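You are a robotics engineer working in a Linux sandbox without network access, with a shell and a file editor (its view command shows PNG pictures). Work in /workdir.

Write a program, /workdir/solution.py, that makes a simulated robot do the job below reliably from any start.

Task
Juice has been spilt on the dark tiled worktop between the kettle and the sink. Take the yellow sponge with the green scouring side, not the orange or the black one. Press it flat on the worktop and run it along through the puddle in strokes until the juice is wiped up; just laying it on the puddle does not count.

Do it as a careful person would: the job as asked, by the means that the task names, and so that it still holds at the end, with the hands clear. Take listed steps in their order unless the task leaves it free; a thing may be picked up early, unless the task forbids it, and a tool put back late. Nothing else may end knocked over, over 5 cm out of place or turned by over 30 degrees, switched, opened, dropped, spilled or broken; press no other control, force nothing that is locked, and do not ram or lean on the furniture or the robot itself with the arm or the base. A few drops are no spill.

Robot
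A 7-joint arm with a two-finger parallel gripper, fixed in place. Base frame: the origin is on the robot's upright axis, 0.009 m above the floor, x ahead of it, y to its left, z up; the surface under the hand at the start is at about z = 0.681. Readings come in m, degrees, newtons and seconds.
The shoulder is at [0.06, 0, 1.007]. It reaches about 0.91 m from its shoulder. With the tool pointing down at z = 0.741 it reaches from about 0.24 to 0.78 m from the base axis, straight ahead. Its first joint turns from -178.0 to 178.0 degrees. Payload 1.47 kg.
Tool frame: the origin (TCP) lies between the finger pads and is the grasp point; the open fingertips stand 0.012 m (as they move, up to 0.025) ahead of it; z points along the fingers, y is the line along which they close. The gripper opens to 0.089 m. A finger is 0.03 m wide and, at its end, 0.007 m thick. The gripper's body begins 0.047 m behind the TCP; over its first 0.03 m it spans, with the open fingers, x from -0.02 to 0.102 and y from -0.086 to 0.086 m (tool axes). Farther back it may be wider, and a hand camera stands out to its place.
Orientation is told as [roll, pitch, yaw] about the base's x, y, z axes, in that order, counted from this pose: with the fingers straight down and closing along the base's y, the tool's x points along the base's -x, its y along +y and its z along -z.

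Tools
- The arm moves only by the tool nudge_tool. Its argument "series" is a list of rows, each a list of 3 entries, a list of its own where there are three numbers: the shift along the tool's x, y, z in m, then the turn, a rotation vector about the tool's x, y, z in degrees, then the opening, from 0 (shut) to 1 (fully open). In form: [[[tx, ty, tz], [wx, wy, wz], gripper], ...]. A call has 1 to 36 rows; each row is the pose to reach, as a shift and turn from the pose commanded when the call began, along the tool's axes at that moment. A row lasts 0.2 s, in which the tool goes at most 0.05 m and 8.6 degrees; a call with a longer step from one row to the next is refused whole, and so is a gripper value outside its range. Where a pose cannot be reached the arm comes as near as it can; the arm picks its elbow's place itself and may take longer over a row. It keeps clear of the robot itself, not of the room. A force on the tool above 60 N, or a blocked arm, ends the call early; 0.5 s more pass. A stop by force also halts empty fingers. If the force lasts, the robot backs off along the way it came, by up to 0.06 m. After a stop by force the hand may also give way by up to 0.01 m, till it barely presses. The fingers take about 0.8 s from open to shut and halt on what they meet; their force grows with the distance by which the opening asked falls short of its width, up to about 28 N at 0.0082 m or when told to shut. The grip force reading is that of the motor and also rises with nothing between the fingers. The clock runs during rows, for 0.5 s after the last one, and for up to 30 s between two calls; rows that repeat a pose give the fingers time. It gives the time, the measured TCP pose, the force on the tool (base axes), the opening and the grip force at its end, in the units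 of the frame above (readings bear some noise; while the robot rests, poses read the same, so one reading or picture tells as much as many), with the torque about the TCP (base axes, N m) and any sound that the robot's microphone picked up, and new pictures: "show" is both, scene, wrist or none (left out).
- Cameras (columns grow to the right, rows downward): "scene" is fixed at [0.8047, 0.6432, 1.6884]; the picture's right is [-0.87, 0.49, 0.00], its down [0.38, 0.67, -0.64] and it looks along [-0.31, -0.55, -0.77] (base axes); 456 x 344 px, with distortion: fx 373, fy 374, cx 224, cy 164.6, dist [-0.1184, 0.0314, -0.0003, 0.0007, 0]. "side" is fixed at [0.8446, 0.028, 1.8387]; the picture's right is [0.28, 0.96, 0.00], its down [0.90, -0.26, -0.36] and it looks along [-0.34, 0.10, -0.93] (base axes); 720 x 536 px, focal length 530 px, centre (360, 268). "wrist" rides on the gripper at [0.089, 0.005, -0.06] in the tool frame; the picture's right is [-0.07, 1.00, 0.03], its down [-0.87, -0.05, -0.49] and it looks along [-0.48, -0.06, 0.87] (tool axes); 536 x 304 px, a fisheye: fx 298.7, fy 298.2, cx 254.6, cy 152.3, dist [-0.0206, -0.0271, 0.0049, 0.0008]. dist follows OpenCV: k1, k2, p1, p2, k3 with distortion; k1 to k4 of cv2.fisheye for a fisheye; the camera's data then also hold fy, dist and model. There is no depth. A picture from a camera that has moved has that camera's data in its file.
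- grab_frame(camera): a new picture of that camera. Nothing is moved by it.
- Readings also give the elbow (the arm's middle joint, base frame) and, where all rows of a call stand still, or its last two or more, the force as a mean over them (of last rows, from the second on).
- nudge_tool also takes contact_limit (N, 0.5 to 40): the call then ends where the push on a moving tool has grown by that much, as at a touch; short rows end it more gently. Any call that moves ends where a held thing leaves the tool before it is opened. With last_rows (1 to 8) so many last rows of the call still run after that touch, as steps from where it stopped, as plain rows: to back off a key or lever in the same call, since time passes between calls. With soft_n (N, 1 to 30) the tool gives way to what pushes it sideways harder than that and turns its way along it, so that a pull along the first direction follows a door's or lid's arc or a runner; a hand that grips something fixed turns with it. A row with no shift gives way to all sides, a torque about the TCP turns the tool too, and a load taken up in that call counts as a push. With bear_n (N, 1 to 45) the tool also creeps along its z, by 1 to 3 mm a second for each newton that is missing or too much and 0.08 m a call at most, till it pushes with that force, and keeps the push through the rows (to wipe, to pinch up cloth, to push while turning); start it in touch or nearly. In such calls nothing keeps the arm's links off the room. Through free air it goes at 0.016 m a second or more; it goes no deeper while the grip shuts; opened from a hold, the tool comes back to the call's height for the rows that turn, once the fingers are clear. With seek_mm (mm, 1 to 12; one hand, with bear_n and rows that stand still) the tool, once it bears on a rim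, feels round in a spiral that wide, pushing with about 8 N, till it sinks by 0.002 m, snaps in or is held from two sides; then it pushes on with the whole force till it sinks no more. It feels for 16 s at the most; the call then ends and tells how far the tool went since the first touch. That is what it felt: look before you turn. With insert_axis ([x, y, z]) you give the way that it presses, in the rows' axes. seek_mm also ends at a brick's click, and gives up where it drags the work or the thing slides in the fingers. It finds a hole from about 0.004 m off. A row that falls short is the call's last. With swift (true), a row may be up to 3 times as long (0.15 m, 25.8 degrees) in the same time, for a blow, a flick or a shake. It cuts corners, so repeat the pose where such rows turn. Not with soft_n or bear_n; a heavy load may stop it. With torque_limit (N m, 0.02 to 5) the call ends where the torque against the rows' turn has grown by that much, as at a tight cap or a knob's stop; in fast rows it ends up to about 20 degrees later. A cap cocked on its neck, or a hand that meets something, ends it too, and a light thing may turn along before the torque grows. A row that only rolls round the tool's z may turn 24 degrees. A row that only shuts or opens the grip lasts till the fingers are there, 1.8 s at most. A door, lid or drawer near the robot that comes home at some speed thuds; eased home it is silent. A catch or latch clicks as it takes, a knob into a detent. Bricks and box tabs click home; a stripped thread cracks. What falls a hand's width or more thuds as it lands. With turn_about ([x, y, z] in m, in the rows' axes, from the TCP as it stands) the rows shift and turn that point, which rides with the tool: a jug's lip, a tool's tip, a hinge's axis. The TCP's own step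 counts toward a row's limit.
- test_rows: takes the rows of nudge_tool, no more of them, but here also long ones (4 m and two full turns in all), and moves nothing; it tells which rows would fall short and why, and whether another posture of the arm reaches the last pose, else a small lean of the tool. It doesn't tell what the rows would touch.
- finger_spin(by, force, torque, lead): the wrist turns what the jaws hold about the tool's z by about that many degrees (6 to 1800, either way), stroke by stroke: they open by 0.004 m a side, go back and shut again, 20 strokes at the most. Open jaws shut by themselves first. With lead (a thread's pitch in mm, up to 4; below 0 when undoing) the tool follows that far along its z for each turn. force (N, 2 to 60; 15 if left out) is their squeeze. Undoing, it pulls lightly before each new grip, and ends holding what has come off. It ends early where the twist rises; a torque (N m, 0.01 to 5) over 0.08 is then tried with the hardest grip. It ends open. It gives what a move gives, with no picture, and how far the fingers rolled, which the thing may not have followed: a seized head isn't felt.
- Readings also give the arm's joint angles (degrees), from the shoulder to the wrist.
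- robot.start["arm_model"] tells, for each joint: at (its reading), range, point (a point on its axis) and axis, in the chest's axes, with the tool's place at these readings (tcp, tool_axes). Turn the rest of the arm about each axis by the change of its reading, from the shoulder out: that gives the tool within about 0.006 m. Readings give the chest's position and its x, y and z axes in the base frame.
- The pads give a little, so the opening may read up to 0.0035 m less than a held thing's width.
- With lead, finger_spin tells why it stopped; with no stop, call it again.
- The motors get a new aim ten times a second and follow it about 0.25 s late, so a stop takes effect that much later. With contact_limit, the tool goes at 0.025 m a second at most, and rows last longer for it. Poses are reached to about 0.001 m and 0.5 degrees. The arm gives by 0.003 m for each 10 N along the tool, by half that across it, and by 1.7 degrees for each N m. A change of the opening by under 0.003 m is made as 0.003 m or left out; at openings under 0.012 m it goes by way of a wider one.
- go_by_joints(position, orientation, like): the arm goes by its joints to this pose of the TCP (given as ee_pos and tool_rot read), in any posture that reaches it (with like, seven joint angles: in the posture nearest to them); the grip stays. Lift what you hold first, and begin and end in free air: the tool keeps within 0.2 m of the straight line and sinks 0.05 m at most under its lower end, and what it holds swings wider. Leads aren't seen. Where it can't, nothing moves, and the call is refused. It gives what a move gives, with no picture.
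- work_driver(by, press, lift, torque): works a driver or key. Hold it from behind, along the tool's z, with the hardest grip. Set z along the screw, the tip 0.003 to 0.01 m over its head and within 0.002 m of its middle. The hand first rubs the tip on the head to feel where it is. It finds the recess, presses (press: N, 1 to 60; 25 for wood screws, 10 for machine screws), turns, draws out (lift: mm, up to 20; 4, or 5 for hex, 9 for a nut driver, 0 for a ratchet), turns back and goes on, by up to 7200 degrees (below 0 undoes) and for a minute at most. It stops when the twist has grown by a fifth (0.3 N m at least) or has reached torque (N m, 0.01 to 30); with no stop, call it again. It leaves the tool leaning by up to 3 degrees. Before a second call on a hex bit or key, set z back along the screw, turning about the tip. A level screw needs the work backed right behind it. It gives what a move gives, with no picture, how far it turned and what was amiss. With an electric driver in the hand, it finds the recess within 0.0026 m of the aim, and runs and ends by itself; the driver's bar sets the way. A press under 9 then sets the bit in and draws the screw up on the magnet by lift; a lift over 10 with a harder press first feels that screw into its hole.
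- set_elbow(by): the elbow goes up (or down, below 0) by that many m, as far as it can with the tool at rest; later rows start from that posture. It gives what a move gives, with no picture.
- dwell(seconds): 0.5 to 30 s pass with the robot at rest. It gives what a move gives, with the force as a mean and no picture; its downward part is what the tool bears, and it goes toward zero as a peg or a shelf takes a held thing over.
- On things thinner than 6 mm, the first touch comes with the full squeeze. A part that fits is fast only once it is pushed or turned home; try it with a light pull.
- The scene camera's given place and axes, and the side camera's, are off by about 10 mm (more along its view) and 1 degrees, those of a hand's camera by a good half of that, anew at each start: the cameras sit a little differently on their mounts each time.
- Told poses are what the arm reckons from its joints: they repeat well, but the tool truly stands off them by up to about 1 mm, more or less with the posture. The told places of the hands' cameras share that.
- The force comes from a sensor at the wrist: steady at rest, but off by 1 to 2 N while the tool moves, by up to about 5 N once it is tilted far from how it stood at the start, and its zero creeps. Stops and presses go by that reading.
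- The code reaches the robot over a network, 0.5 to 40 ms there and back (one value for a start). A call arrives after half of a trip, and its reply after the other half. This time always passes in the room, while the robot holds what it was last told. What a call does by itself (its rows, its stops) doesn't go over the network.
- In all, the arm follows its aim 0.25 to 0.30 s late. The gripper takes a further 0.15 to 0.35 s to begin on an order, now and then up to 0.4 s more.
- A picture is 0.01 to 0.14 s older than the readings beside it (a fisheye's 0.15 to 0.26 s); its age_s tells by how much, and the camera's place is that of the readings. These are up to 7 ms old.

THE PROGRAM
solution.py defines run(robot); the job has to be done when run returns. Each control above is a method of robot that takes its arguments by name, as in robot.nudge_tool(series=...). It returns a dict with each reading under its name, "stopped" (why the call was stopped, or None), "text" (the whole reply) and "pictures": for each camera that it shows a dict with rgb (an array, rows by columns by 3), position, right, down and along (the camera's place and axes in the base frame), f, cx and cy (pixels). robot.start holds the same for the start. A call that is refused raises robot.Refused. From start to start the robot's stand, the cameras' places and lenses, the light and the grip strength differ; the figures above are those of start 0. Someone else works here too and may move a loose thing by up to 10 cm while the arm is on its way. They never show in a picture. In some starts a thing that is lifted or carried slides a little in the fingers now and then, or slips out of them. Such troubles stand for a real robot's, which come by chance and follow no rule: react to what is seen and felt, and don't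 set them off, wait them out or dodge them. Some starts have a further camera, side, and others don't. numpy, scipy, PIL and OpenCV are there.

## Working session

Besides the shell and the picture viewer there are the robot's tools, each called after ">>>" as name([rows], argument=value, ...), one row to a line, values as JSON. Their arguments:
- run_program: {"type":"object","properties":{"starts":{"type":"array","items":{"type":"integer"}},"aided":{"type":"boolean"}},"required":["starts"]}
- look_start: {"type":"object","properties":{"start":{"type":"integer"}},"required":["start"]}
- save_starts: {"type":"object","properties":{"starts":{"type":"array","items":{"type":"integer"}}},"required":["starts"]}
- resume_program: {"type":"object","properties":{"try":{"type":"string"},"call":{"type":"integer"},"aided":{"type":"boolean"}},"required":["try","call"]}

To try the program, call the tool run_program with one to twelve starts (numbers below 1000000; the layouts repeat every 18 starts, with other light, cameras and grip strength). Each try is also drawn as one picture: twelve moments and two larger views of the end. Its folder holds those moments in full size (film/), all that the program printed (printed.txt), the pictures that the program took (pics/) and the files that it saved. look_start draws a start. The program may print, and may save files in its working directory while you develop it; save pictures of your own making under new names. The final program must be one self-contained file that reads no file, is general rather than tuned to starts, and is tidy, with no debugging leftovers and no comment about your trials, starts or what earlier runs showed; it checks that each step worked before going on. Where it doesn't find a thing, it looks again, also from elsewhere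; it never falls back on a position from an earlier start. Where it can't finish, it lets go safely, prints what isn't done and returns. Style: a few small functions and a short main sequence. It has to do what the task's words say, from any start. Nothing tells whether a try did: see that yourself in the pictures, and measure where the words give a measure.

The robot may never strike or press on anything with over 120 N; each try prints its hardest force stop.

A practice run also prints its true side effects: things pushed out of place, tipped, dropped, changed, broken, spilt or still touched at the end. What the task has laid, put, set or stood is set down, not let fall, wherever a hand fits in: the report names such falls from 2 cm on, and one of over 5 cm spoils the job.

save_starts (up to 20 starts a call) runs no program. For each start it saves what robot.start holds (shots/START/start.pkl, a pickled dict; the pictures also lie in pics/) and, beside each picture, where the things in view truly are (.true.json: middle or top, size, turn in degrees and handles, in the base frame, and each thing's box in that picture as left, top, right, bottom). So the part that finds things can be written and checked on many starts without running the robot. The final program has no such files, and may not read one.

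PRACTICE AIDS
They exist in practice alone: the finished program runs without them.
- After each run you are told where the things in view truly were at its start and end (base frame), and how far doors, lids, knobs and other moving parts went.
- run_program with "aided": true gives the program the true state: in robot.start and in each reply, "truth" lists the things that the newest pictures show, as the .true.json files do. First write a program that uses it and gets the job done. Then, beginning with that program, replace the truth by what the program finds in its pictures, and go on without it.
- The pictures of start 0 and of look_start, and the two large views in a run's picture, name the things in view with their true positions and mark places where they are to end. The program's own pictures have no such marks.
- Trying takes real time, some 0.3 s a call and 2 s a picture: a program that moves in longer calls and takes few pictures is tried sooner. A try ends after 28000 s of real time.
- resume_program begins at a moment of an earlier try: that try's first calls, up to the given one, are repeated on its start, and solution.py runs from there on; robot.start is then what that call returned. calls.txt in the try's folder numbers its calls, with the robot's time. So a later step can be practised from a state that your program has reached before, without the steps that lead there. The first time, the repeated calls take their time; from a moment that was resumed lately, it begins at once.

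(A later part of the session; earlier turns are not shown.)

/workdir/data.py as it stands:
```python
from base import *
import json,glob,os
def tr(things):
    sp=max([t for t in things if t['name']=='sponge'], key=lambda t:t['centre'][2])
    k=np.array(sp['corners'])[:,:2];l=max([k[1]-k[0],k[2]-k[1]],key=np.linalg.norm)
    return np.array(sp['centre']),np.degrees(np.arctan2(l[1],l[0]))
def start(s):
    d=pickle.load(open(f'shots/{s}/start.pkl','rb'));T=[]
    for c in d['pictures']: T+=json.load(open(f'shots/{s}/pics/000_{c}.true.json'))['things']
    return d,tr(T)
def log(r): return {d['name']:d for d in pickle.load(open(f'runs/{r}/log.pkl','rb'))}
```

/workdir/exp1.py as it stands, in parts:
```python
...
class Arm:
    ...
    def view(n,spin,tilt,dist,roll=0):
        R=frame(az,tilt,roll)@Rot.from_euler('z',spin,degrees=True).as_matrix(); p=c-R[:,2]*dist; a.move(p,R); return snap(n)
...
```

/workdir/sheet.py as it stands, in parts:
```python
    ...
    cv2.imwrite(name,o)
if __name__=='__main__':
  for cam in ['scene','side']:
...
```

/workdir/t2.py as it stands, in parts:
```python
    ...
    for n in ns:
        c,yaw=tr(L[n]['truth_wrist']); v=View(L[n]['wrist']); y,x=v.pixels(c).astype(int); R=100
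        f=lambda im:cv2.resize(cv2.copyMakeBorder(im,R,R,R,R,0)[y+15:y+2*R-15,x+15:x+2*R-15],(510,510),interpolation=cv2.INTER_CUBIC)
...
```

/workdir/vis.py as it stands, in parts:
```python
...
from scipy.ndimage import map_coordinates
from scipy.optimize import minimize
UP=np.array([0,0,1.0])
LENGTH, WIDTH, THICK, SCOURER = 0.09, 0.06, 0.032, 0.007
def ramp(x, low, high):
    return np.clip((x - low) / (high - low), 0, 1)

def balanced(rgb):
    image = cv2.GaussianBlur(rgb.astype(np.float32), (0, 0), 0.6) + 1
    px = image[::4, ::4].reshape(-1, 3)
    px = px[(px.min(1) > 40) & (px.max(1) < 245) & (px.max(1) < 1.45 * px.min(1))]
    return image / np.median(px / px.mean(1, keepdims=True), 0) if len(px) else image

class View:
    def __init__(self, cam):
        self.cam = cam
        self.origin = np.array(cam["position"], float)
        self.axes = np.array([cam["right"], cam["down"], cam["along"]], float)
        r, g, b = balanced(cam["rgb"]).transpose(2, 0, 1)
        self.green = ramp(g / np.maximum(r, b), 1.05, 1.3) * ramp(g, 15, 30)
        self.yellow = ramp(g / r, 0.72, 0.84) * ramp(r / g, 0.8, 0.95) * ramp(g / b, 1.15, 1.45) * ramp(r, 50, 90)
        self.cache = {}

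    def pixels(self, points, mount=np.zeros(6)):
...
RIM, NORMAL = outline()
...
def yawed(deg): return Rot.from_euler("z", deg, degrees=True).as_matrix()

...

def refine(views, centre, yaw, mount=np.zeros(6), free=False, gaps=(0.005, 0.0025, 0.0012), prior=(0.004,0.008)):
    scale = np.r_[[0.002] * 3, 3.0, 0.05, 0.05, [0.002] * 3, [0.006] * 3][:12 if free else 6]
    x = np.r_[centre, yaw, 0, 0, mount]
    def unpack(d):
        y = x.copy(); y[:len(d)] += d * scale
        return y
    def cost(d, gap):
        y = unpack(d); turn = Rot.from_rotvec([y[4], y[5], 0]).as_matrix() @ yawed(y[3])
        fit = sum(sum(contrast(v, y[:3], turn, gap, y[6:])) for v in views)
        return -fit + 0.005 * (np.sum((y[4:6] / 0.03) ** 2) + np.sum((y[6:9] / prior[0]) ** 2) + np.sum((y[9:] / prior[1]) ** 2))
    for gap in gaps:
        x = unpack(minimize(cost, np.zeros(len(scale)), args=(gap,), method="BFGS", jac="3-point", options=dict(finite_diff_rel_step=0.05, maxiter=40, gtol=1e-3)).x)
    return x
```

View /workdir/v1.png

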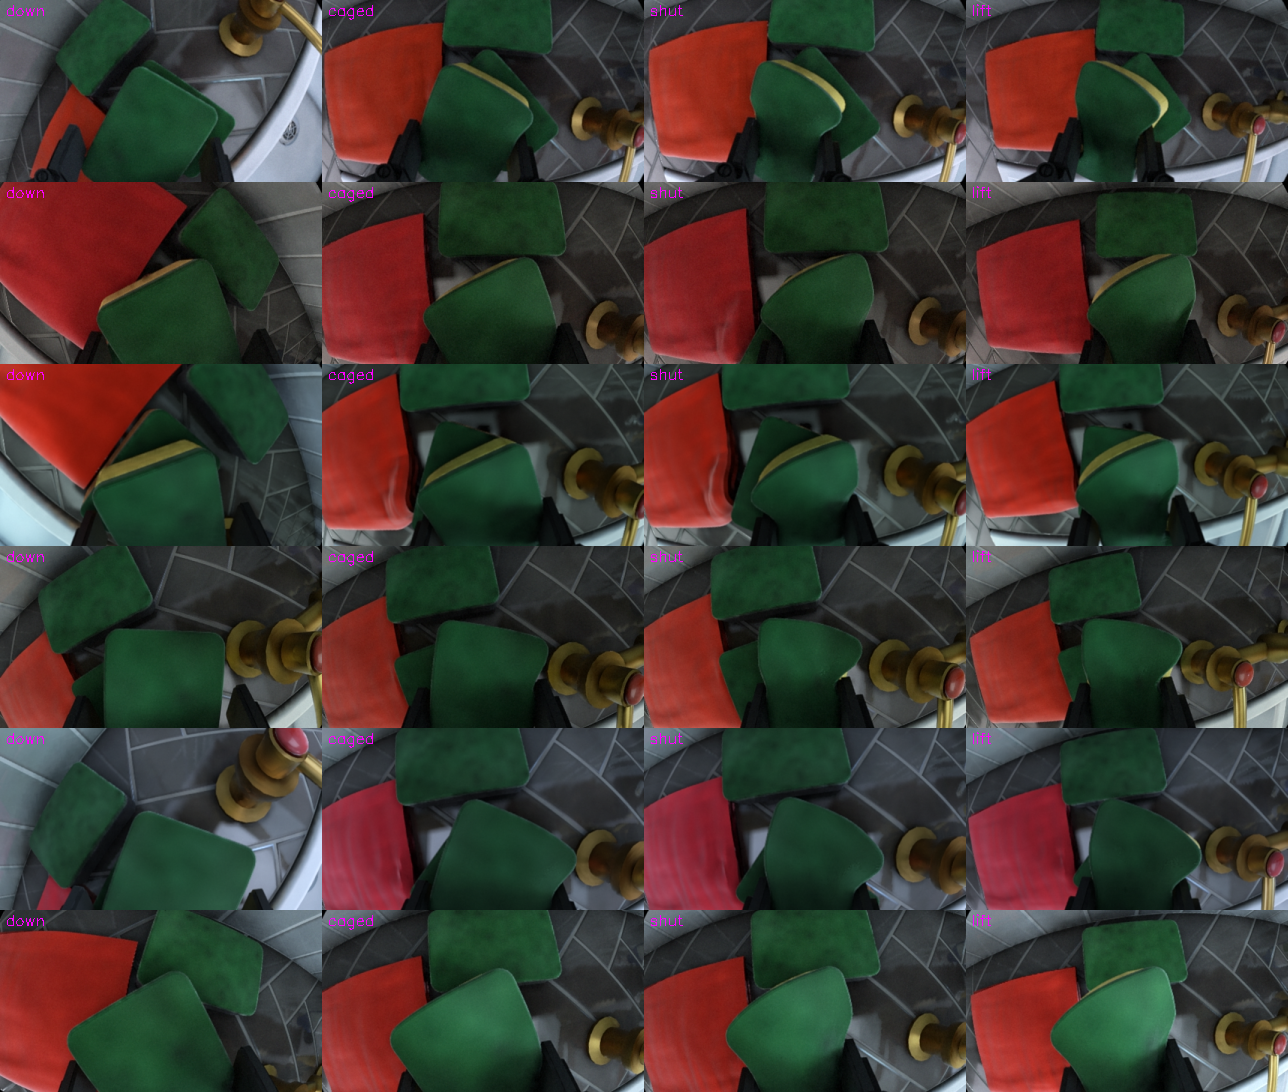

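```bash
cd /workdir; python3 - <<'E'
s=open('vis.py').read()
s=s[:s.index('def refine')]
s=s.replace("ramp(g / r, 0.72, 0.84)","ramp(g / r, 0.68, 0.82)")
s=s.replace("        r, g, b = balanced(cam[\"rgb\"]).transpose(2, 0, 1)\n","        r, g, b = self.rgb = balanced(cam[\"rgb\"]).transpose(2, 0, 1)\n")
s=s.replace("import minimize","import least_squares")
s+='''
CFG=dict(bevel=0.001,scour=0.007,foot=0.0005,pm=0.004,pr=0.007,tilt=0.02,gam=1.0)
def sample(image, px): return map_coordinates(image, px, order=1, mode="nearest")
def attitude(x): return Rot.from_rotvec([x[4], x[5], 0]).as_matrix() @ yawed(x[3])

def edges(view, x, reach):
    """Model points on the sponge's outline, where the picture shows them, the direction across them, and how clearly."""
    turn = attitude(x)
    eye = (view.origin - x[:3]) @ turn - RIM
    facing = (eye * NORMAL).sum(1) / np.linalg.norm(eye, axis=1)
    top = RIM + UP * (THICK / 2 - np.where(facing > 0, CFG['scour'], CFG['bevel']))[:, None]
    keep = np.r_[(facing > 0.1) | (facing < -0.03), facing > 0.1]
    local = np.r_[top, RIM - UP * (THICK / 2-CFG['foot'])][keep]
    normal, lower = np.r_[NORMAL, NORMAL][keep], np.nonzero(keep)[0] >= len(RIM)
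    at, out, along = (view.pixels(x[:3] + (local + d) @ turn.T, x[6:]) for d in (0, 0.001 * normal, 0.001 * np.cross(UP, normal)))
    tangent = (along - at) / np.linalg.norm(along - at, axis=0)
    across = np.array([tangent[1], -tangent[0]])
    across *= np.sign((across * (out - at)).sum(0))
    steps = np.arange(-reach - 3, reach + 3.1, 0.25)
    line = at[..., None] + across[..., None] * steps
    rgb = np.mean([[sample(c, line + k * tangent[..., None]) for c in view.rgb] for k in (-2, 0, 2)], 0)**CFG['gam']
    slope = np.linalg.norm(rgb[..., 15:-9] - rgb[..., 9:-15], axis=0)
    own = np.where(lower[:, None], sample(view.yellow, line), sample(view.green, line))
    clear = slope * own[:, :-24] * (1.15 - own[:, 24:]) * np.exp(-0.5 * (steps[12:-12] / reach) ** 2)
    best = clear.argmax(1); 
    rows = np.arange(len(best))
    for _ in range(6):
        lo, hi = np.maximum(best - 1, 0), np.minimum(best + 1, slope.shape[1] - 1)
        best = np.where(slope[rows, hi] > slope[rows, best], hi, np.where(slope[rows, lo] > slope[rows, best], lo, best))
    weight = ramp(clear.max(1)/CFG['gam']/80**(CFG['gam']-1), 1, 12) * ((at > 6) & (at < np.array(view.green.shape)[:, None] - 6)).all(0)
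    return local, at + across * steps[12:-12][best], across, weight

def refine(views, centre, yaw, mount=np.zeros(6), free=False, reaches=(14, 10, 7, 4, 3, 2)):
    x = np.r_[centre, yaw, 0, 0, mount]
    n = 12 if free else 6
    spread = np.r_[[0.1] * 3, 100, [CFG['tilt']] * 2, [CFG['pm']] * 3, [CFG['pr']] * 3]
    prior = x.copy(); 
    for reach in reaches:
        found = [edges(v, x, reach) for v in views]
        def misfit(y):
            y = np.r_[y, x[n:]]; turn = attitude(y)
            r = [((v.pixels(y[:3] + local @ turn.T, y[6:]) - px) * across).sum(0) * w for v, (local, px, across, w) in zip(views, found)]
            return np.concatenate(r + [np.repeat((y - prior) / spread / 4, 16)])
        x[:n] = least_squares(misfit, x[:n], x_scale=np.minimum(spread,np.r_[[.003]*3,3,[1]*8])[:n], loss="cauchy", f_scale=reach / 4, max_nfev=15).x
    return x
'''
open('vis.py','w').write(s)
E
cat > t1.py <<'E'
from data import *
from vis import *
import time,vis,sys
runs=['007_start%d'%s for s in (3,6,0,16,7,15)]
D={}
for r in runs:
    L=log(r); D[r]=(L,{n:View(L[n]['wrist']) for n in L if n[0] in 'vw' or n in('pre','pud')})
def err(x,c,yaw):
    az=np.arctan2(c[1],c[0]-.06); return np.r_[yawed(-np.degrees(az))@(x[:3]-c)*1000,(x[3]-yaw+90)%180-90,np.degrees(x[4:6])]
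np.set_printoptions(suppress=True,precision=1,linewidth=200)
def ev(names,verbose=True):
    E=[]
    for r in runs:
        L,V=D[r]; c,yaw=tr(L['v0']['truth_wrist']); t=time.time()
        x=refine([V[n] for n in names],c+[0.003,-0.003,0.004],yaw+4,free=True); E.append(err(x,c,yaw))
        if verbose:
            rs=[]
            for n in names:
                lo,px,ac,w=edges(V[n],x,3); d=((V[n].pixels(x[:3]+lo@attitude(x).T,x[6:])-px)*ac).sum(0); rs.append(np.median(abs(d[w>.5])))
            c2,y2=tr(L['w0']['truth_wrist'])
            print(r,E[-1],x[6:9]*1000,np.degrees(x[9:]),np.array(rs),round(time.time()-t,1),'pre',err(refine([V['pre']],x[:3],x[3],x[6:]),c,yaw)[:4],'w',err(refine([V['w1'],V['w2']],c2+.003,y2,x[6:]),c2,y2)[:4])
    E=np.array(E); print(names,'mean',E.mean(0),'sd',E.std(0))
if __name__=='__main__':
    ev(['v0','v1','v2','v3','v4','v5','v6','v7'])
    for n in (['v0','v1','v2'],['v0','v4','v2'],['v0','v4','v2','v3'],['v0','v1','v5','v2'],['v0','v4','v2','v7'],['v4','v2','v7','v6']): ev(n,False)
E
python3 t1.py
```

```text
007_start3 [-0.5 -1.5 -1.3 -0.7 -1.3  0.9] [ 2.6 -7.1  5.3] [-0.1  0.4 -0.4] [1.  0.5 0.2 0.5 1.  0.5 0.8 0.5] 0.3 pre [ 2.9 -6.2  2.1 -1.2] w [ 0.8 -0.1 -3.  -1. ]
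007_start6 [ 0.5 -0.1 -1.  -0.1 -1.  -0.5] [-1.4  2.9 11.6] [-0.  -0.2  0. ] [0.5 0.3 0.5 1.5 0.4 1.6 0.5 0.3] 0.3 pre [ 3.   4.6  0.9 -0.3] w [ 1.1  0.9 -2.3 -0.4]
007_start0 [ 0.8  0.  -1.   0.   0.  -0.7] [-5.9 -2.5  7. ] [-0.2 -0.1  0. ] [1.8 0.3 0.5 1.5 0.5 0.7 1.6 1.2] 0.3 pre [ 2.   0.8 -2.2  0.2] w [ 0.7  1.2 -1.8 -0.1]
007_start16 [ 1.   0.3 -1.8 -0.2  3.7 -2.7] [-0.3 -0.7 19.2] [-0.3 -0.9  0.4] [0.3 0.3 0.3 1.2 0.8 0.3 1.7 0.3] 0.3 pre [ 3.3 -0.1 -4.2 -0.5] w [ 1.2  0.8 -3.3  0.7]
007_start7 [-0.3 -0.8 -1.1 -0.6 -0.  -0.9] [ 3.   1.3 22. ] [-0.2 -0.1 -0.5] [0.5 0.7 0.3 1.2 1.  1.1 0.6 0.4] 0.3 pre [ 1.4 -2.4 -0.2 -0.4] w [ 1.   0.7 -1.7 -0.4]
007_start15 [ 0.   1.   0.4 -0.  -0.9  0.1] [ 5.2  2.5 16.3] [-0.1  0.2 -0.4] [0.8 0.3 0.7 0.5 0.5 0.5 0.5 1.5] 0.4 pre [4.4 3.1 1.6 0.1] w [-2.5  6.8  9.8  1.7]
['v0', 'v1', 'v2', 'v3', 'v4', 'v5', 'v6', 'v7'] mean [ 0.3 -0.2 -1.  -0.3  0.1 -0.6] sd [0.6 0.8 0.7 0.3 1.7 1.1]
['v0', 'v1', 'v2'] mean [-0.4 -0.3  0.3 -0.2  0.  -0.7] sd [1.8 1.  2.6 0.1 1.9 1.1]
['v0', 'v4', 'v2'] mean [-0.8 -0.7  0.2 -0.  -0.1 -0.3] sd [1.8 1.5 1.7 0.3 1.3 0.8]
['v0', 'v4', 'v2', 'v3'] mean [-0.5 -0.5  0.2 -0.  -0.  -0.5] sd [1.  0.8 0.7 0.3 1.5 0.8]
['v0', 'v1', 'v5', 'v2'] mean [ 0.8 -0.4 -1.1  0.   0.4 -0.7] sd [0.7 1.2 1.5 0.4 1.7 1.1]
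['v0', 'v4', 'v2', 'v7'] mean [-0.9  0.3 -0.4 -0.3  0.3 -0.4] sd [2.2 2.  1.5 0.3 1.5 0.7]
['v4', 'v2', 'v7', 'v6'] mean [ 0.4 -0.6 -1.1 -0.3  0.  -0.4] sd [2.  1.1 1.4 0.3 1.7 0.8]
```

```bash
cd /workdir && ls && cat base.py && cat vis.py && cat data.py
```

```text
base.py
col.py
crops.py
data.py
exp1.py
exp2.py
fing.py
pics
runs
sheet.py
shots
show.py
solution.py
start0
t1.py
t2.py
tab.py
topview.py
v1.png
v2.png
v3.png
v_crop_scene.png
v_crop_side.png
v_scene_a.png
v_scene_b.png
v_side_0.png
v_side_1.png
v_side_2.png
vis.py
import numpy as np, cv2, pickle
from scipy.spatial.transform import Rotation as Rot
DOWN = np.diag([-1.0, 1.0, -1.0])
SHOULDER = np.array([0.06, 0, 1.007])
class Arm:
    def __init__(self, robot):
        self.robot, self.last, self.grip = robot, robot.start, 1.0
    @property
    def p(self): return np.array(self.last["ee_pos"])
    @property
    def R(self): return Rot.from_euler("xyz", self.last["tool_rot"], degrees=True).as_matrix() @ DOWN
    def rows(self, p, R, grip, step):
        shift = self.R.T @ (p - self.p)
        turn = Rot.from_matrix(self.R.T @ R).as_rotvec(degrees=True)
        n = int(max(np.linalg.norm(shift) / step, np.linalg.norm(turn) / 8)) + 1
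        return [[(shift*k/n).tolist(), (turn*k/n).tolist(), grip] for k in range(1, n+1)]
    def move(self, p, R=None, grip=None, step=0.04, **kw):
        if grip is not None: self.grip = grip
        self.last = self.robot.nudge_tool(series=self.rows(np.array(p), self.R if R is None else R, self.grip, step), **kw)
        return self.last
    def joints(self, p, R, like):
        self.last = self.robot.go_by_joints(position=list(map(float,p)), orientation=Rot.from_matrix(R @ DOWN).as_euler("xyz", degrees=True).tolist(), like=like)
        return self.last
def frame(az, tilt, roll=0):
    # camera outward, fingers leaning outward by tilt
    return Rot.from_euler('z',az,degrees=True).as_matrix() @ Rot.from_euler('x',roll,degrees=True).as_matrix() @ Rot.from_euler('y',-tilt,degrees=True).as_matrix() @ np.diag([1.0,-1.0,-1.0])
def project(cam, pts):
    d = (np.asarray(pts, float) - cam["position"]) @ np.array([cam["right"], cam["down"], cam["along"]]).T
    x, y, z = d[..., 0], d[..., 1], d[..., 2]
    k = cam.get("dist", np.zeros(5))
    if cam.get("model") == "fisheye":
        r = np.hypot(x, y) + 1e-12; t = np.arctan2(r, z)
        s = t * (1 + k[0]*t**2 + k[1]*t**4 + k[2]*t**6 + k[3]*t**8) / r
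        u, v = x*s, y*s
    else:
        x, y = x/z, y/z; r2 = x*x+y*y
        s = 1 + k[0]*r2 + k[1]*r2**2 + k[4]*r2**3
        u, v = x*s + 2*k[2]*x*y + k[3]*(r2+2*x*x), y*s + k[2]*(r2+2*y*y) + 2*k[3]*x*y
    return np.stack([u*cam["f"] + cam["cx"], v*cam.get("fy", cam["f"]) + cam["cy"]], -1)
from base import *
from scipy.ndimage import map_coordinates
from scipy.optimize import least_squares
UP=np.array([0,0,1.0])
LENGTH, WIDTH, THICK, SCOURER = 0.09, 0.06, 0.032, 0.007

def ramp(x, low, high):
    return np.clip((x - low) / (high - low), 0, 1)

def balanced(rgb):
    image = cv2.GaussianBlur(rgb.astype(np.float32), (0, 0), 0.6) + 1
    px = image[::4, ::4].reshape(-1, 3)
    px = px[(px.min(1) > 40) & (px.max(1) < 245) & (px.max(1) < 1.45 * px.min(1))]
    return image / np.median(px / px.mean(1, keepdims=True), 0) if len(px) else image

class View:
    def __init__(self, cam):
        self.cam = cam
        self.origin = np.array(cam["position"], float)
        self.axes = np.array([cam["right"], cam["down"], cam["along"]], float)
        r, g, b = self.rgb = balanced(cam["rgb"]).transpose(2, 0, 1)
        self.green = ramp(g / np.maximum(r, b), 1.05, 1.3) * ramp(g, 15, 30)
        self.yellow = ramp(g / r, 0.68, 0.82) * ramp(r / g, 0.8, 0.95) * ramp(g / b, 1.15, 1.45) * ramp(r, 50, 90)
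        self.cache = {}

    def pixels(self, points, mount=np.zeros(6)):
        d = (points - self.origin) @ self.axes.T - mount[:3]
        x, y, z = np.moveaxis(d + np.cross(mount[3:], d), -1, 0)
        cam, k = self.cam, self.cam.get("dist", np.zeros(5))
        r = np.hypot(x, y) + 1e-9
        if cam.get("model") == "fisheye":
            t = np.minimum(np.arctan2(r, z), 1.2)
            s = t * np.polyval([k[3], k[2], k[1], k[0], 1], t * t) / r
        else:
            t = np.minimum(r / np.maximum(z, 1e-6), 1.2)
            s = t * np.polyval([k[4], k[1], k[0], 1], t * t) / r
        return np.array([y * s * cam.get("fy", cam["f"]) + cam["cy"], x * s * cam["f"] + cam["cx"]])

    def maps(self, blur):
        if blur not in self.cache:
            self.cache[blur] = [cv2.GaussianBlur(m, (0, 0), blur) for m in (self.green, self.yellow)]
        return self.cache[blur]

def outline():
    pts = [((x, s * WIDTH / 2, 0), (0, s, 0)) for s in (1, -1) for x in np.linspace(-0.036, 0.036, 9)]
    pts += [((s * LENGTH / 2, y, 0), (s, 0, 0)) for s in (1, -1) for y in np.linspace(-0.021, 0.021, 6)]
    return np.array(pts).transpose(1, 0, 2)
RIM, NORMAL = outline()

def contrast(view, centres, turn, gap, mount=np.zeros(6)):
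    up, normal = turn[:, 2], NORMAL @ turn.T
    rim = centres[..., None, :] + RIM @ turn.T
    faces = ((view.origin - rim) * normal).sum(-1) > 0
    top = rim + up * (THICK / 2 - SCOURER * faces[..., None])
    foot = rim - up * THICK / 2
    px = view.pixels(np.array([top - gap * normal, top + gap * normal, foot - gap * normal, foot + gap * normal]), mount)
    blur = max(round(0.6 * gap * view.cam["f"] / np.linalg.norm(rim.reshape(-1, 3).mean(0) - view.origin) * 2) / 2, 0.5)
    green, yellow = (map_coordinates(m, px, order=1, mode="nearest") for m in view.maps(blur))
    return (green[0] - green[1]).mean(-1), (faces * (yellow[1] - yellow[0] + yellow[2] - yellow[3])).mean(-1)

def yawed(deg): return Rot.from_euler("z", deg, degrees=True).as_matrix()

def scan(views, near, span, heights, mount=np.zeros(6)):
    steps = np.arange(-span, span + 1e-6, 0.008)
    grid = near + np.stack(np.meshgrid(steps, steps, heights), -1).reshape(-1, 3)
    yaws = np.arange(0, 180, 12.0)
    score = np.array([sum(sum(contrast(v, grid, yawed(a), 0.006, mount)) for v in views) for a in yaws])
    i, j = np.unravel_index(score.argmax(), score.shape)
    return grid[j], yaws[i], score.max()


CFG=dict(bevel=0.001,scour=0.007,foot=0.0005,pm=0.004,pr=0.007,tilt=0.02,gam=1.0)
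def sample(image, px): return map_coordinates(image, px, order=1, mode="nearest")
def attitude(x): return Rot.from_rotvec([x[4], x[5], 0]).as_matrix() @ yawed(x[3])

def edges(view, x, reach):
    """Model points on the sponge's outline, where the picture shows them, the direction across them, and how clearly."""
    turn = attitude(x)
    eye = (view.origin - x[:3]) @ turn - RIM
    facing = (eye * NORMAL).sum(1) / np.linalg.norm(eye, axis=1)
    top = RIM + UP * (THICK / 2 - np.where(facing > 0, CFG['scour'], CFG['bevel']))[:, None]
    keep = np.r_[(facing > 0.1) | (facing < -0.03), facing > 0.1]
    local = np.r_[top, RIM - UP * (THICK / 2-CFG['foot'])][keep]
    normal, lower = np.r_[NORMAL, NORMAL][keep], np.nonzero(keep)[0] >= len(RIM)
    at, out, along = (view.pixels(x[:3] + (local + d) @ turn.T, x[6:]) for d in (0, 0.001 * normal, 0.001 * np.cross(UP, normal)))
    tangent = (along - at) / np.linalg.norm(along - at, axis=0)
    across = np.array([tangent[1], -tangent[0]])
    across *= np.sign((across * (out - at)).sum(0))
    steps = np.arange(-reach - 3, reach + 3.1, 0.25)
    line = at[..., None] + across[..., None] * steps
    rgb = np.mean([[sample(c, line + k * tangent[..., None]) for c in view.rgb] for k in (-2, 0, 2)], 0)**CFG['gam']
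    slope = np.linalg.norm(rgb[..., 15:-9] - rgb[..., 9:-15], axis=0)
    own = np.where(lower[:, None], sample(view.yellow, line), sample(view.green, line))
    clear = slope * own[:, :-24] * (1.15 - own[:, 24:]) * np.exp(-0.5 * (steps[12:-12] / reach) ** 2)
    best = clear.argmax(1); 
    rows = np.arange(len(best))
    for _ in range(6):
        lo, hi = np.maximum(best - 1, 0), np.minimum(best + 1, slope.shape[1] - 1)
        best = np.where(slope[rows, hi] > slope[rows, best], hi, np.where(slope[rows, lo] > slope[rows, best], lo, best))
    weight = ramp(clear.max(1)/CFG['gam']/80**(CFG['gam']-1), 1, 12) * ((at > 6) & (at < np.array(view.green.shape)[:, None] - 6)).all(0)
    return local, at + across * steps[12:-12][best], across, weight

def refine(views, centre, yaw, mount=np.zeros(6), free=False, reaches=(14, 10, 7, 4, 3, 2)):
    x = np.r_[centre, yaw, 0, 0, mount]
    n = 12 if free else 6
    spread = np.r_[[0.1] * 3, 100, [CFG['tilt']] * 2, [CFG['pm']] * 3, [CFG['pr']] * 3]
    prior = x.copy(); 
    for reach in reaches:
        found = [edges(v, x, reach) for v in views]
        def misfit(y):
            y = np.r_[y, x[n:]]; turn = attitude(y)
            r = [((v.pixels(y[:3] + local @ turn.T, y[6:]) - px) * across).sum(0) * w for v, (local, px, across, w) in zip(views, found)]
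            return np.concatenate(r + [np.repeat((y - prior) / spread / 4, 16)])
        x[:n] = least_squares(misfit, x[:n], x_scale=np.minimum(spread,np.r_[[.003]*3,3,[1]*8])[:n], loss="cauchy", f_scale=reach / 4, max_nfev=15).x
    return x
from base import *
import json,glob,os
def tr(things):
    sp=max([t for t in things if t['name']=='sponge'], key=lambda t:t['centre'][2])
    k=np.array(sp['corners'])[:,:2];l=max([k[1]-k[0],k[2]-k[1]],key=np.linalg.norm)
    return np.array(sp['centre']),np.degrees(np.arctan2(l[1],l[0]))
def start(s):
    d=pickle.load(open(f'shots/{s}/start.pkl','rb'));T=[]
    for c in d['pictures']: T+=json.load(open(f'shots/{s}/pics/000_{c}.true.json'))['things']
    return d,tr(T)
def log(r): return {d['name']:d for d in pickle.load(open(f'runs/{r}/log.pkl','rb'))}
```

```bash
cd /workdir && cat exp2.py | sed -n '1,400p' && cat t1.py && cat show.py && ls runs
```

```text
import numpy as np, cv2, pickle
from scipy.spatial.transform import Rotation as Rot
DOWN = np.diag([-1.0, 1.0, -1.0])
SHOULDER = np.array([0.06, 0, 1.007])
class Arm:
    def __init__(self, robot):
        self.robot, self.last, self.grip = robot, robot.start, 1.0
    @property
    def p(self): return np.array(self.last["ee_pos"])
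    @property
    def R(self): return Rot.from_euler("xyz", self.last["tool_rot"], degrees=True).as_matrix() @ DOWN
    def rows(self, p, R, grip, step):
        shift = self.R.T @ (p - self.p)
        turn = Rot.from_matrix(self.R.T @ R).as_rotvec(degrees=True)
        n = int(max(np.linalg.norm(shift) / step, np.linalg.norm(turn) / 8)) + 1
        return [[(shift*k/n).tolist(), (turn*k/n).tolist(), grip] for k in range(1, n+1)]
    def move(self, p, R=None, grip=None, step=0.04, **kw):
        if grip is not None: self.grip = grip
        self.last = self.robot.nudge_tool(series=self.rows(np.array(p), self.R if R is None else R, self.grip, step), **kw)
        return self.last
    def joints(self, p, R, like):
        self.last = self.robot.go_by_joints(position=list(map(float,p)), orientation=Rot.from_matrix(R @ DOWN).as_euler("xyz", degrees=True).tolist(), like=like)
        return self.last
def frame(az, tilt, roll=0):
    # camera outward, fingers leaning outward by tilt
    return Rot.from_euler('z',az,degrees=True).as_matrix() @ Rot.from_euler('x',roll,degrees=True).as_matrix() @ Rot.from_euler('y',-tilt,degrees=True).as_matrix() @ np.diag([1.0,-1.0,-1.0])
def project(cam, pts):
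    d = (np.asarray(pts, float) - cam["position"]) @ np.array([cam["right"], cam["down"], cam["along"]]).T
    x, y, z = d[..., 0], d[..., 1], d[..., 2]
    k = cam.get("dist", np.zeros(5))
    if cam.get("model") == "fisheye":
        r = np.hypot(x, y) + 1e-12; t = np.arctan2(r, z)
        s = t * (1 + k[0]*t**2 + k[1]*t**4 + k[2]*t**6 + k[3]*t**8) / r
        u, v = x*s, y*s
    else:
        x, y = x/z, y/z; r2 = x*x+y*y
        s = 1 + k[0]*r2 + k[1]*r2**2 + k[4]*r2**3
        u, v = x*s + 2*k[2]*x*y + k[3]*(r2+2*x*x), y*s + k[2]*(r2+2*y*y) + 2*k[3]*x*y
    return np.stack([u*cam["f"] + cam["cx"], v*cam.get("fy", cam["f"]) + cam["cy"]], -1)
UP=np.array([0,0,1.0])
def stretch(p,R):
    d=p-0.247*R[:,2]-SHOULDER; a=d@R[:,2]
    return np.hypot(a,np.sqrt(max(d@d-a*a,0))-0.076)
def bearing(p): return np.degrees(np.arctan2(p[1]-SHOULDER[1],p[0]-SHOULDER[0]))
def head(az): return np.array([np.cos(np.radians(az)),np.sin(np.radians(az)),0])
def tipz(w): return 0.012-0.042+np.sqrt(0.055**2-(0.0355-(0.089-w)/2)**2)
def tcp(c,R,w,depth):
    low=0.015*abs(R[2,0])+(w/2+0.007)*abs(R[2,1])
    return c+UP*(0.016-depth+low)-tipz(w)*R[:,2]
def plan(c,yaw,mintilt=14):
    az=bearing(c); psi=(yaw-az+90)%180-90; sg=np.sign(psi); best=None
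    for mu in np.arange(0,min(abs(psi),26)+.1,2):
        for rho in range(0,30,2):
            for th in range(mintilt,50,2):
                R=frame(az+psi-sg*mu,th,-sg*rho)
                p=tcp(c,R,0.089,0.029)
                lean=R[:,2]@head(az+90)
                cost=(mu/12)**2+(rho/5)**2+((th-20)/20)**2+(lean/(0.06 if lean>0 else 0.2))**2
                if stretch(p+0.03*UP,R)<0.646 and (best is None or cost<best[0]): best=(cost,p,R,(psi,mu,rho,th,lean))
    return best
def truth(r):
    sp=max([t for t in r['truth'] if t['name']=='sponge'], key=lambda t:t['centre'][2])
    k=np.array(sp['corners'])[:,:2];l=max([k[1]-k[0],k[2]-k[1]],key=np.linalg.norm)
    return np.array(sp['centre']),np.degrees(np.arctan2(l[1],l[0])),sp
def puddle(cam,z):
    a,b=np.meshgrid(np.arange(0,0.9,0.003),np.arange(-0.8,0.8,0.003));P=np.dstack([a,b,0*a+z])
    uv=project(cam,P).astype(np.float32); im=cv2.remap(cam['rgb'],uv[...,0],uv[...,1],cv2.INTER_LINEAR)
    h,s,v=cv2.split(cv2.cvtColor(im,cv2.COLOR_RGB2HSV))
    g=im.astype(float); m=((g[...,0]-g[...,2]>20)&(g[...,1]>0.55*g[...,0])&(g[...,1]>g[...,2]+3)&(v>110)).astype(np.uint8); m=cv2.morphologyEx(m,cv2.MORPH_CLOSE,np.ones((3,3)));m=cv2.morphologyEx(m,cv2.MORPH_OPEN,np.ones((11,11)))
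    n,lab,st,_=cv2.connectedComponentsWithStats(m); k=1+np.argmax(st[1:,4]); return P[lab==k]
def run(robot):
    a = Arm(robot); log=[]; out=open('out.txt','w')
    def P(*x): print(*x,file=out,flush=True)
    def snap(n,cams=('wrist',)):
        d={'name':n,'p':a.p,'R':a.R}
        for k in cams:
            r=robot.grab_frame(camera=k); d[k]=r['pictures'][k]; d['truth_'+k]=r.get('truth')
        log.append(d); pickle.dump(log,open('log.pkl','wb'))
        try: t=truth(r)[2]
        except Exception: t=None
        P(n,a.last['clock'],a.p,np.round(a.last['joint angles']).astype(int),'F',a.last['wrist_force'],'o',a.last['opening'],a.last['gripper_force'],(a.last['stopped'] or '')[:50],'SHORT' if 'short' in a.last['text'] else '',t and (t['centre'],round(t['top_z']-t['centre'][2],3),round(truth(r)[1])))
        return r
    c,yaw,_=truth(robot.start); az=bearing(c); u=head(az); z0=c[2]-0.048
    pud=puddle(robot.start['pictures']['scene'],z0); pc=pud.mean(0)
    a.move(a.p+[0,0,1.22-a.p[2]])
    a.joints(SHOULDER*[1,1,0]+u*0.55+[0,0,1.18], frame(az,35), [az,0,0,100,0,50,0])
    a.last=robot.set_elbow(by=0.1)
    def view(n,spin,tilt,dist,roll=0,off=0):
        R=frame(az,tilt,roll)@Rot.from_euler('z',spin,degrees=True).as_matrix(); p=c-R[:,2]*dist-off*R[:,0]; a.move(p,R); a.last=robot.dwell(seconds=0.5); return snap(n)
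    view('v0',0,42,0.22); view('v1',-75,42,0.13,-15); view('v4',-30,30,0.12,-35); view('v5',40,30,0.12,-35); view('v2',75,33,0.13); view('v6',0,22,0.15,0,0.05); view('v7',0,45,0.11,0,0.03);  r=view('v3',0,35,0.12)
    c,yaw,_=truth(r)
    _,p,R,info=plan(c,yaw); P(np.round(info,2).tolist())
    a.move(p+0.045*UP-0.015*u,R); a.last=robot.dwell(seconds=0.5); snap('pre')
    a.move(p+0.03*UP,R); a.move(p,R,step=0.01,contact_limit=4); snap('down',('wrist','scene'))
    th=next(t for t in range(20,50) if stretch(tcp(c,frame(az,t),0.06,0.026)+0.04*UP,frame(az,t))<0.644)
    R1=frame(az,th); rv=Rot.from_matrix(R.T@R1).as_rotvec(); rows=[]; N=12
    for k in range(1,N+1):
        s=k/N; Rk=R@Rot.from_rotvec(rv*s).as_matrix(); w=0.089-0.023*np.clip(2*s-1,0,1)
        pk=tcp(c,Rk,w,0.029-0.003*s)
        rows.append([(a.R.T@(pk-a.p)).tolist(),Rot.from_matrix(a.R.T@Rk).as_rotvec(degrees=True).tolist(),w/0.089])
    a.last=robot.nudge_tool(series=rows); a.grip=rows[-1][2]; snap('caged',('wrist','scene'))
    p=tcp(c,R1,0.042,0.026)
    a.move(p,R1,grip=0.042/0.089); a.move(a.p); snap('shut',('wrist','scene'))
    a.move(a.p+0.035*UP,step=0.01); snap('lift',('wrist','scene'))
    R=a.R
    rad=np.linalg.norm((p-SHOULDER)[:2]); paz=bearing(pc); prad=np.linalg.norm((pc-SHOULDER)[:2])
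    def rz(d): return Rot.from_euler('z',d,degrees=True).as_matrix()
    a.move(SHOULDER*[1,1,0]+u*(rad-0.04)+UP*(p[2]+0.03),R); snap('turn',('wrist','scene'))
    for b in np.linspace(az,paz-14,3)[1:]:
        a.move(SHOULDER*[1,1,0]+head(b)*(rad-0.04)+UP*(p[2]+0.03),rz(b-az)@R)
    a.move(SHOULDER*[1,1,0]+head(b)*(prad+0.08)+UP*(p[2]+0.0)); snap('over',('wrist','scene'))
    a.move(a.p-UP*0.06,step=0.005,contact_limit=2.5); snap('touch',('wrist','scene'))
    a.move(a.p,grip=1.0); a.move(a.p+0.04*UP); r=snap('free',('scene','wrist'))
    c,yaw,_=truth(r); az=bearing(c)
    view('w0',0,30,0.12)
    R=frame(paz,28); a.move(pc-0.15*R[:,2],R); a.last=robot.dwell(seconds=0.5); snap('pud',('scene','wrist'))
    view('w1',-60,30,0.12); view('w2',60,30,0.12)
from data import *
from vis import *
import time,vis,sys
runs=['007_start%d'%s for s in (3,6,0,16,7,15)]
D={}
for r in runs:
    L=log(r); D[r]=(L,{n:View(L[n]['wrist']) for n in L if n[0] in 'vw' or n in('pre','pud')})
def err(x,c,yaw):
    az=np.arctan2(c[1],c[0]-.06); return np.r_[yawed(-np.degrees(az))@(x[:3]-c)*1000,(x[3]-yaw+90)%180-90,np.degrees(x[4:6])]
np.set_printoptions(suppress=True,precision=1,linewidth=200)
def ev(names,verbose=True):
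    E=[]
    for r in runs:
        L,V=D[r]; c,yaw=tr(L['v0']['truth_wrist']); t=time.time()
        x=refine([V[n] for n in names],c+[0.003,-0.003,0.004],yaw+4,free=True); E.append(err(x,c,yaw))
        if verbose:
            rs=[]
            for n in names:
                lo,px,ac,w=edges(V[n],x,3); d=((V[n].pixels(x[:3]+lo@attitude(x).T,x[6:])-px)*ac).sum(0); rs.append(np.median(abs(d[w>.5])))
            c2,y2=tr(L['w0']['truth_wrist'])
            print(r,E[-1],x[6:9]*1000,np.degrees(x[9:]),np.array(rs),round(time.time()-t,1),'pre',err(refine([V['pre']],x[:3],x[3],x[6:]),c,yaw)[:4],'w',err(refine([V['w1'],V['w2']],c2+.003,y2,x[6:]),c2,y2)[:4])
    E=np.array(E); print(names,'mean',E.mean(0),'sd',E.std(0))
if __name__=='__main__':
    ev(['v0','v1','v2','v3','v4','v5','v6','v7'])
    for n in (['v0','v1','v2'],['v0','v4','v2'],['v0','v4','v2','v3'],['v0','v1','v5','v2'],['v0','v4','v2','v7'],['v4','v2','v7','v6']): ev(n,False)
import pickle,cv2,numpy as np,sys
from sheet import sheet
def show(runs,names,cam,out,scale=1,cols=None):
    ims=[]
    for r in runs:
        L={d['name']:d for d in pickle.load(open(f'runs/{r}/log.pkl','rb'))}
        for n in names:
            im=cv2.resize(L[n][cam]['rgb'][:,:,::-1],None,fx=scale,fy=scale,interpolation=cv2.INTER_AREA); cv2.putText(im,n,(5,15),0,0.5,(255,0,255),1); ims.append(im)
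    sheet(ims,cols or len(names),out)
003_start4
004_start3
004_start4
004_start6
005_start3
005_start4
005_start6
006_start0
006_start3
006_start4
006_start6
007_start0
007_start15
007_start16
007_start3
007_start6
007_start7
```

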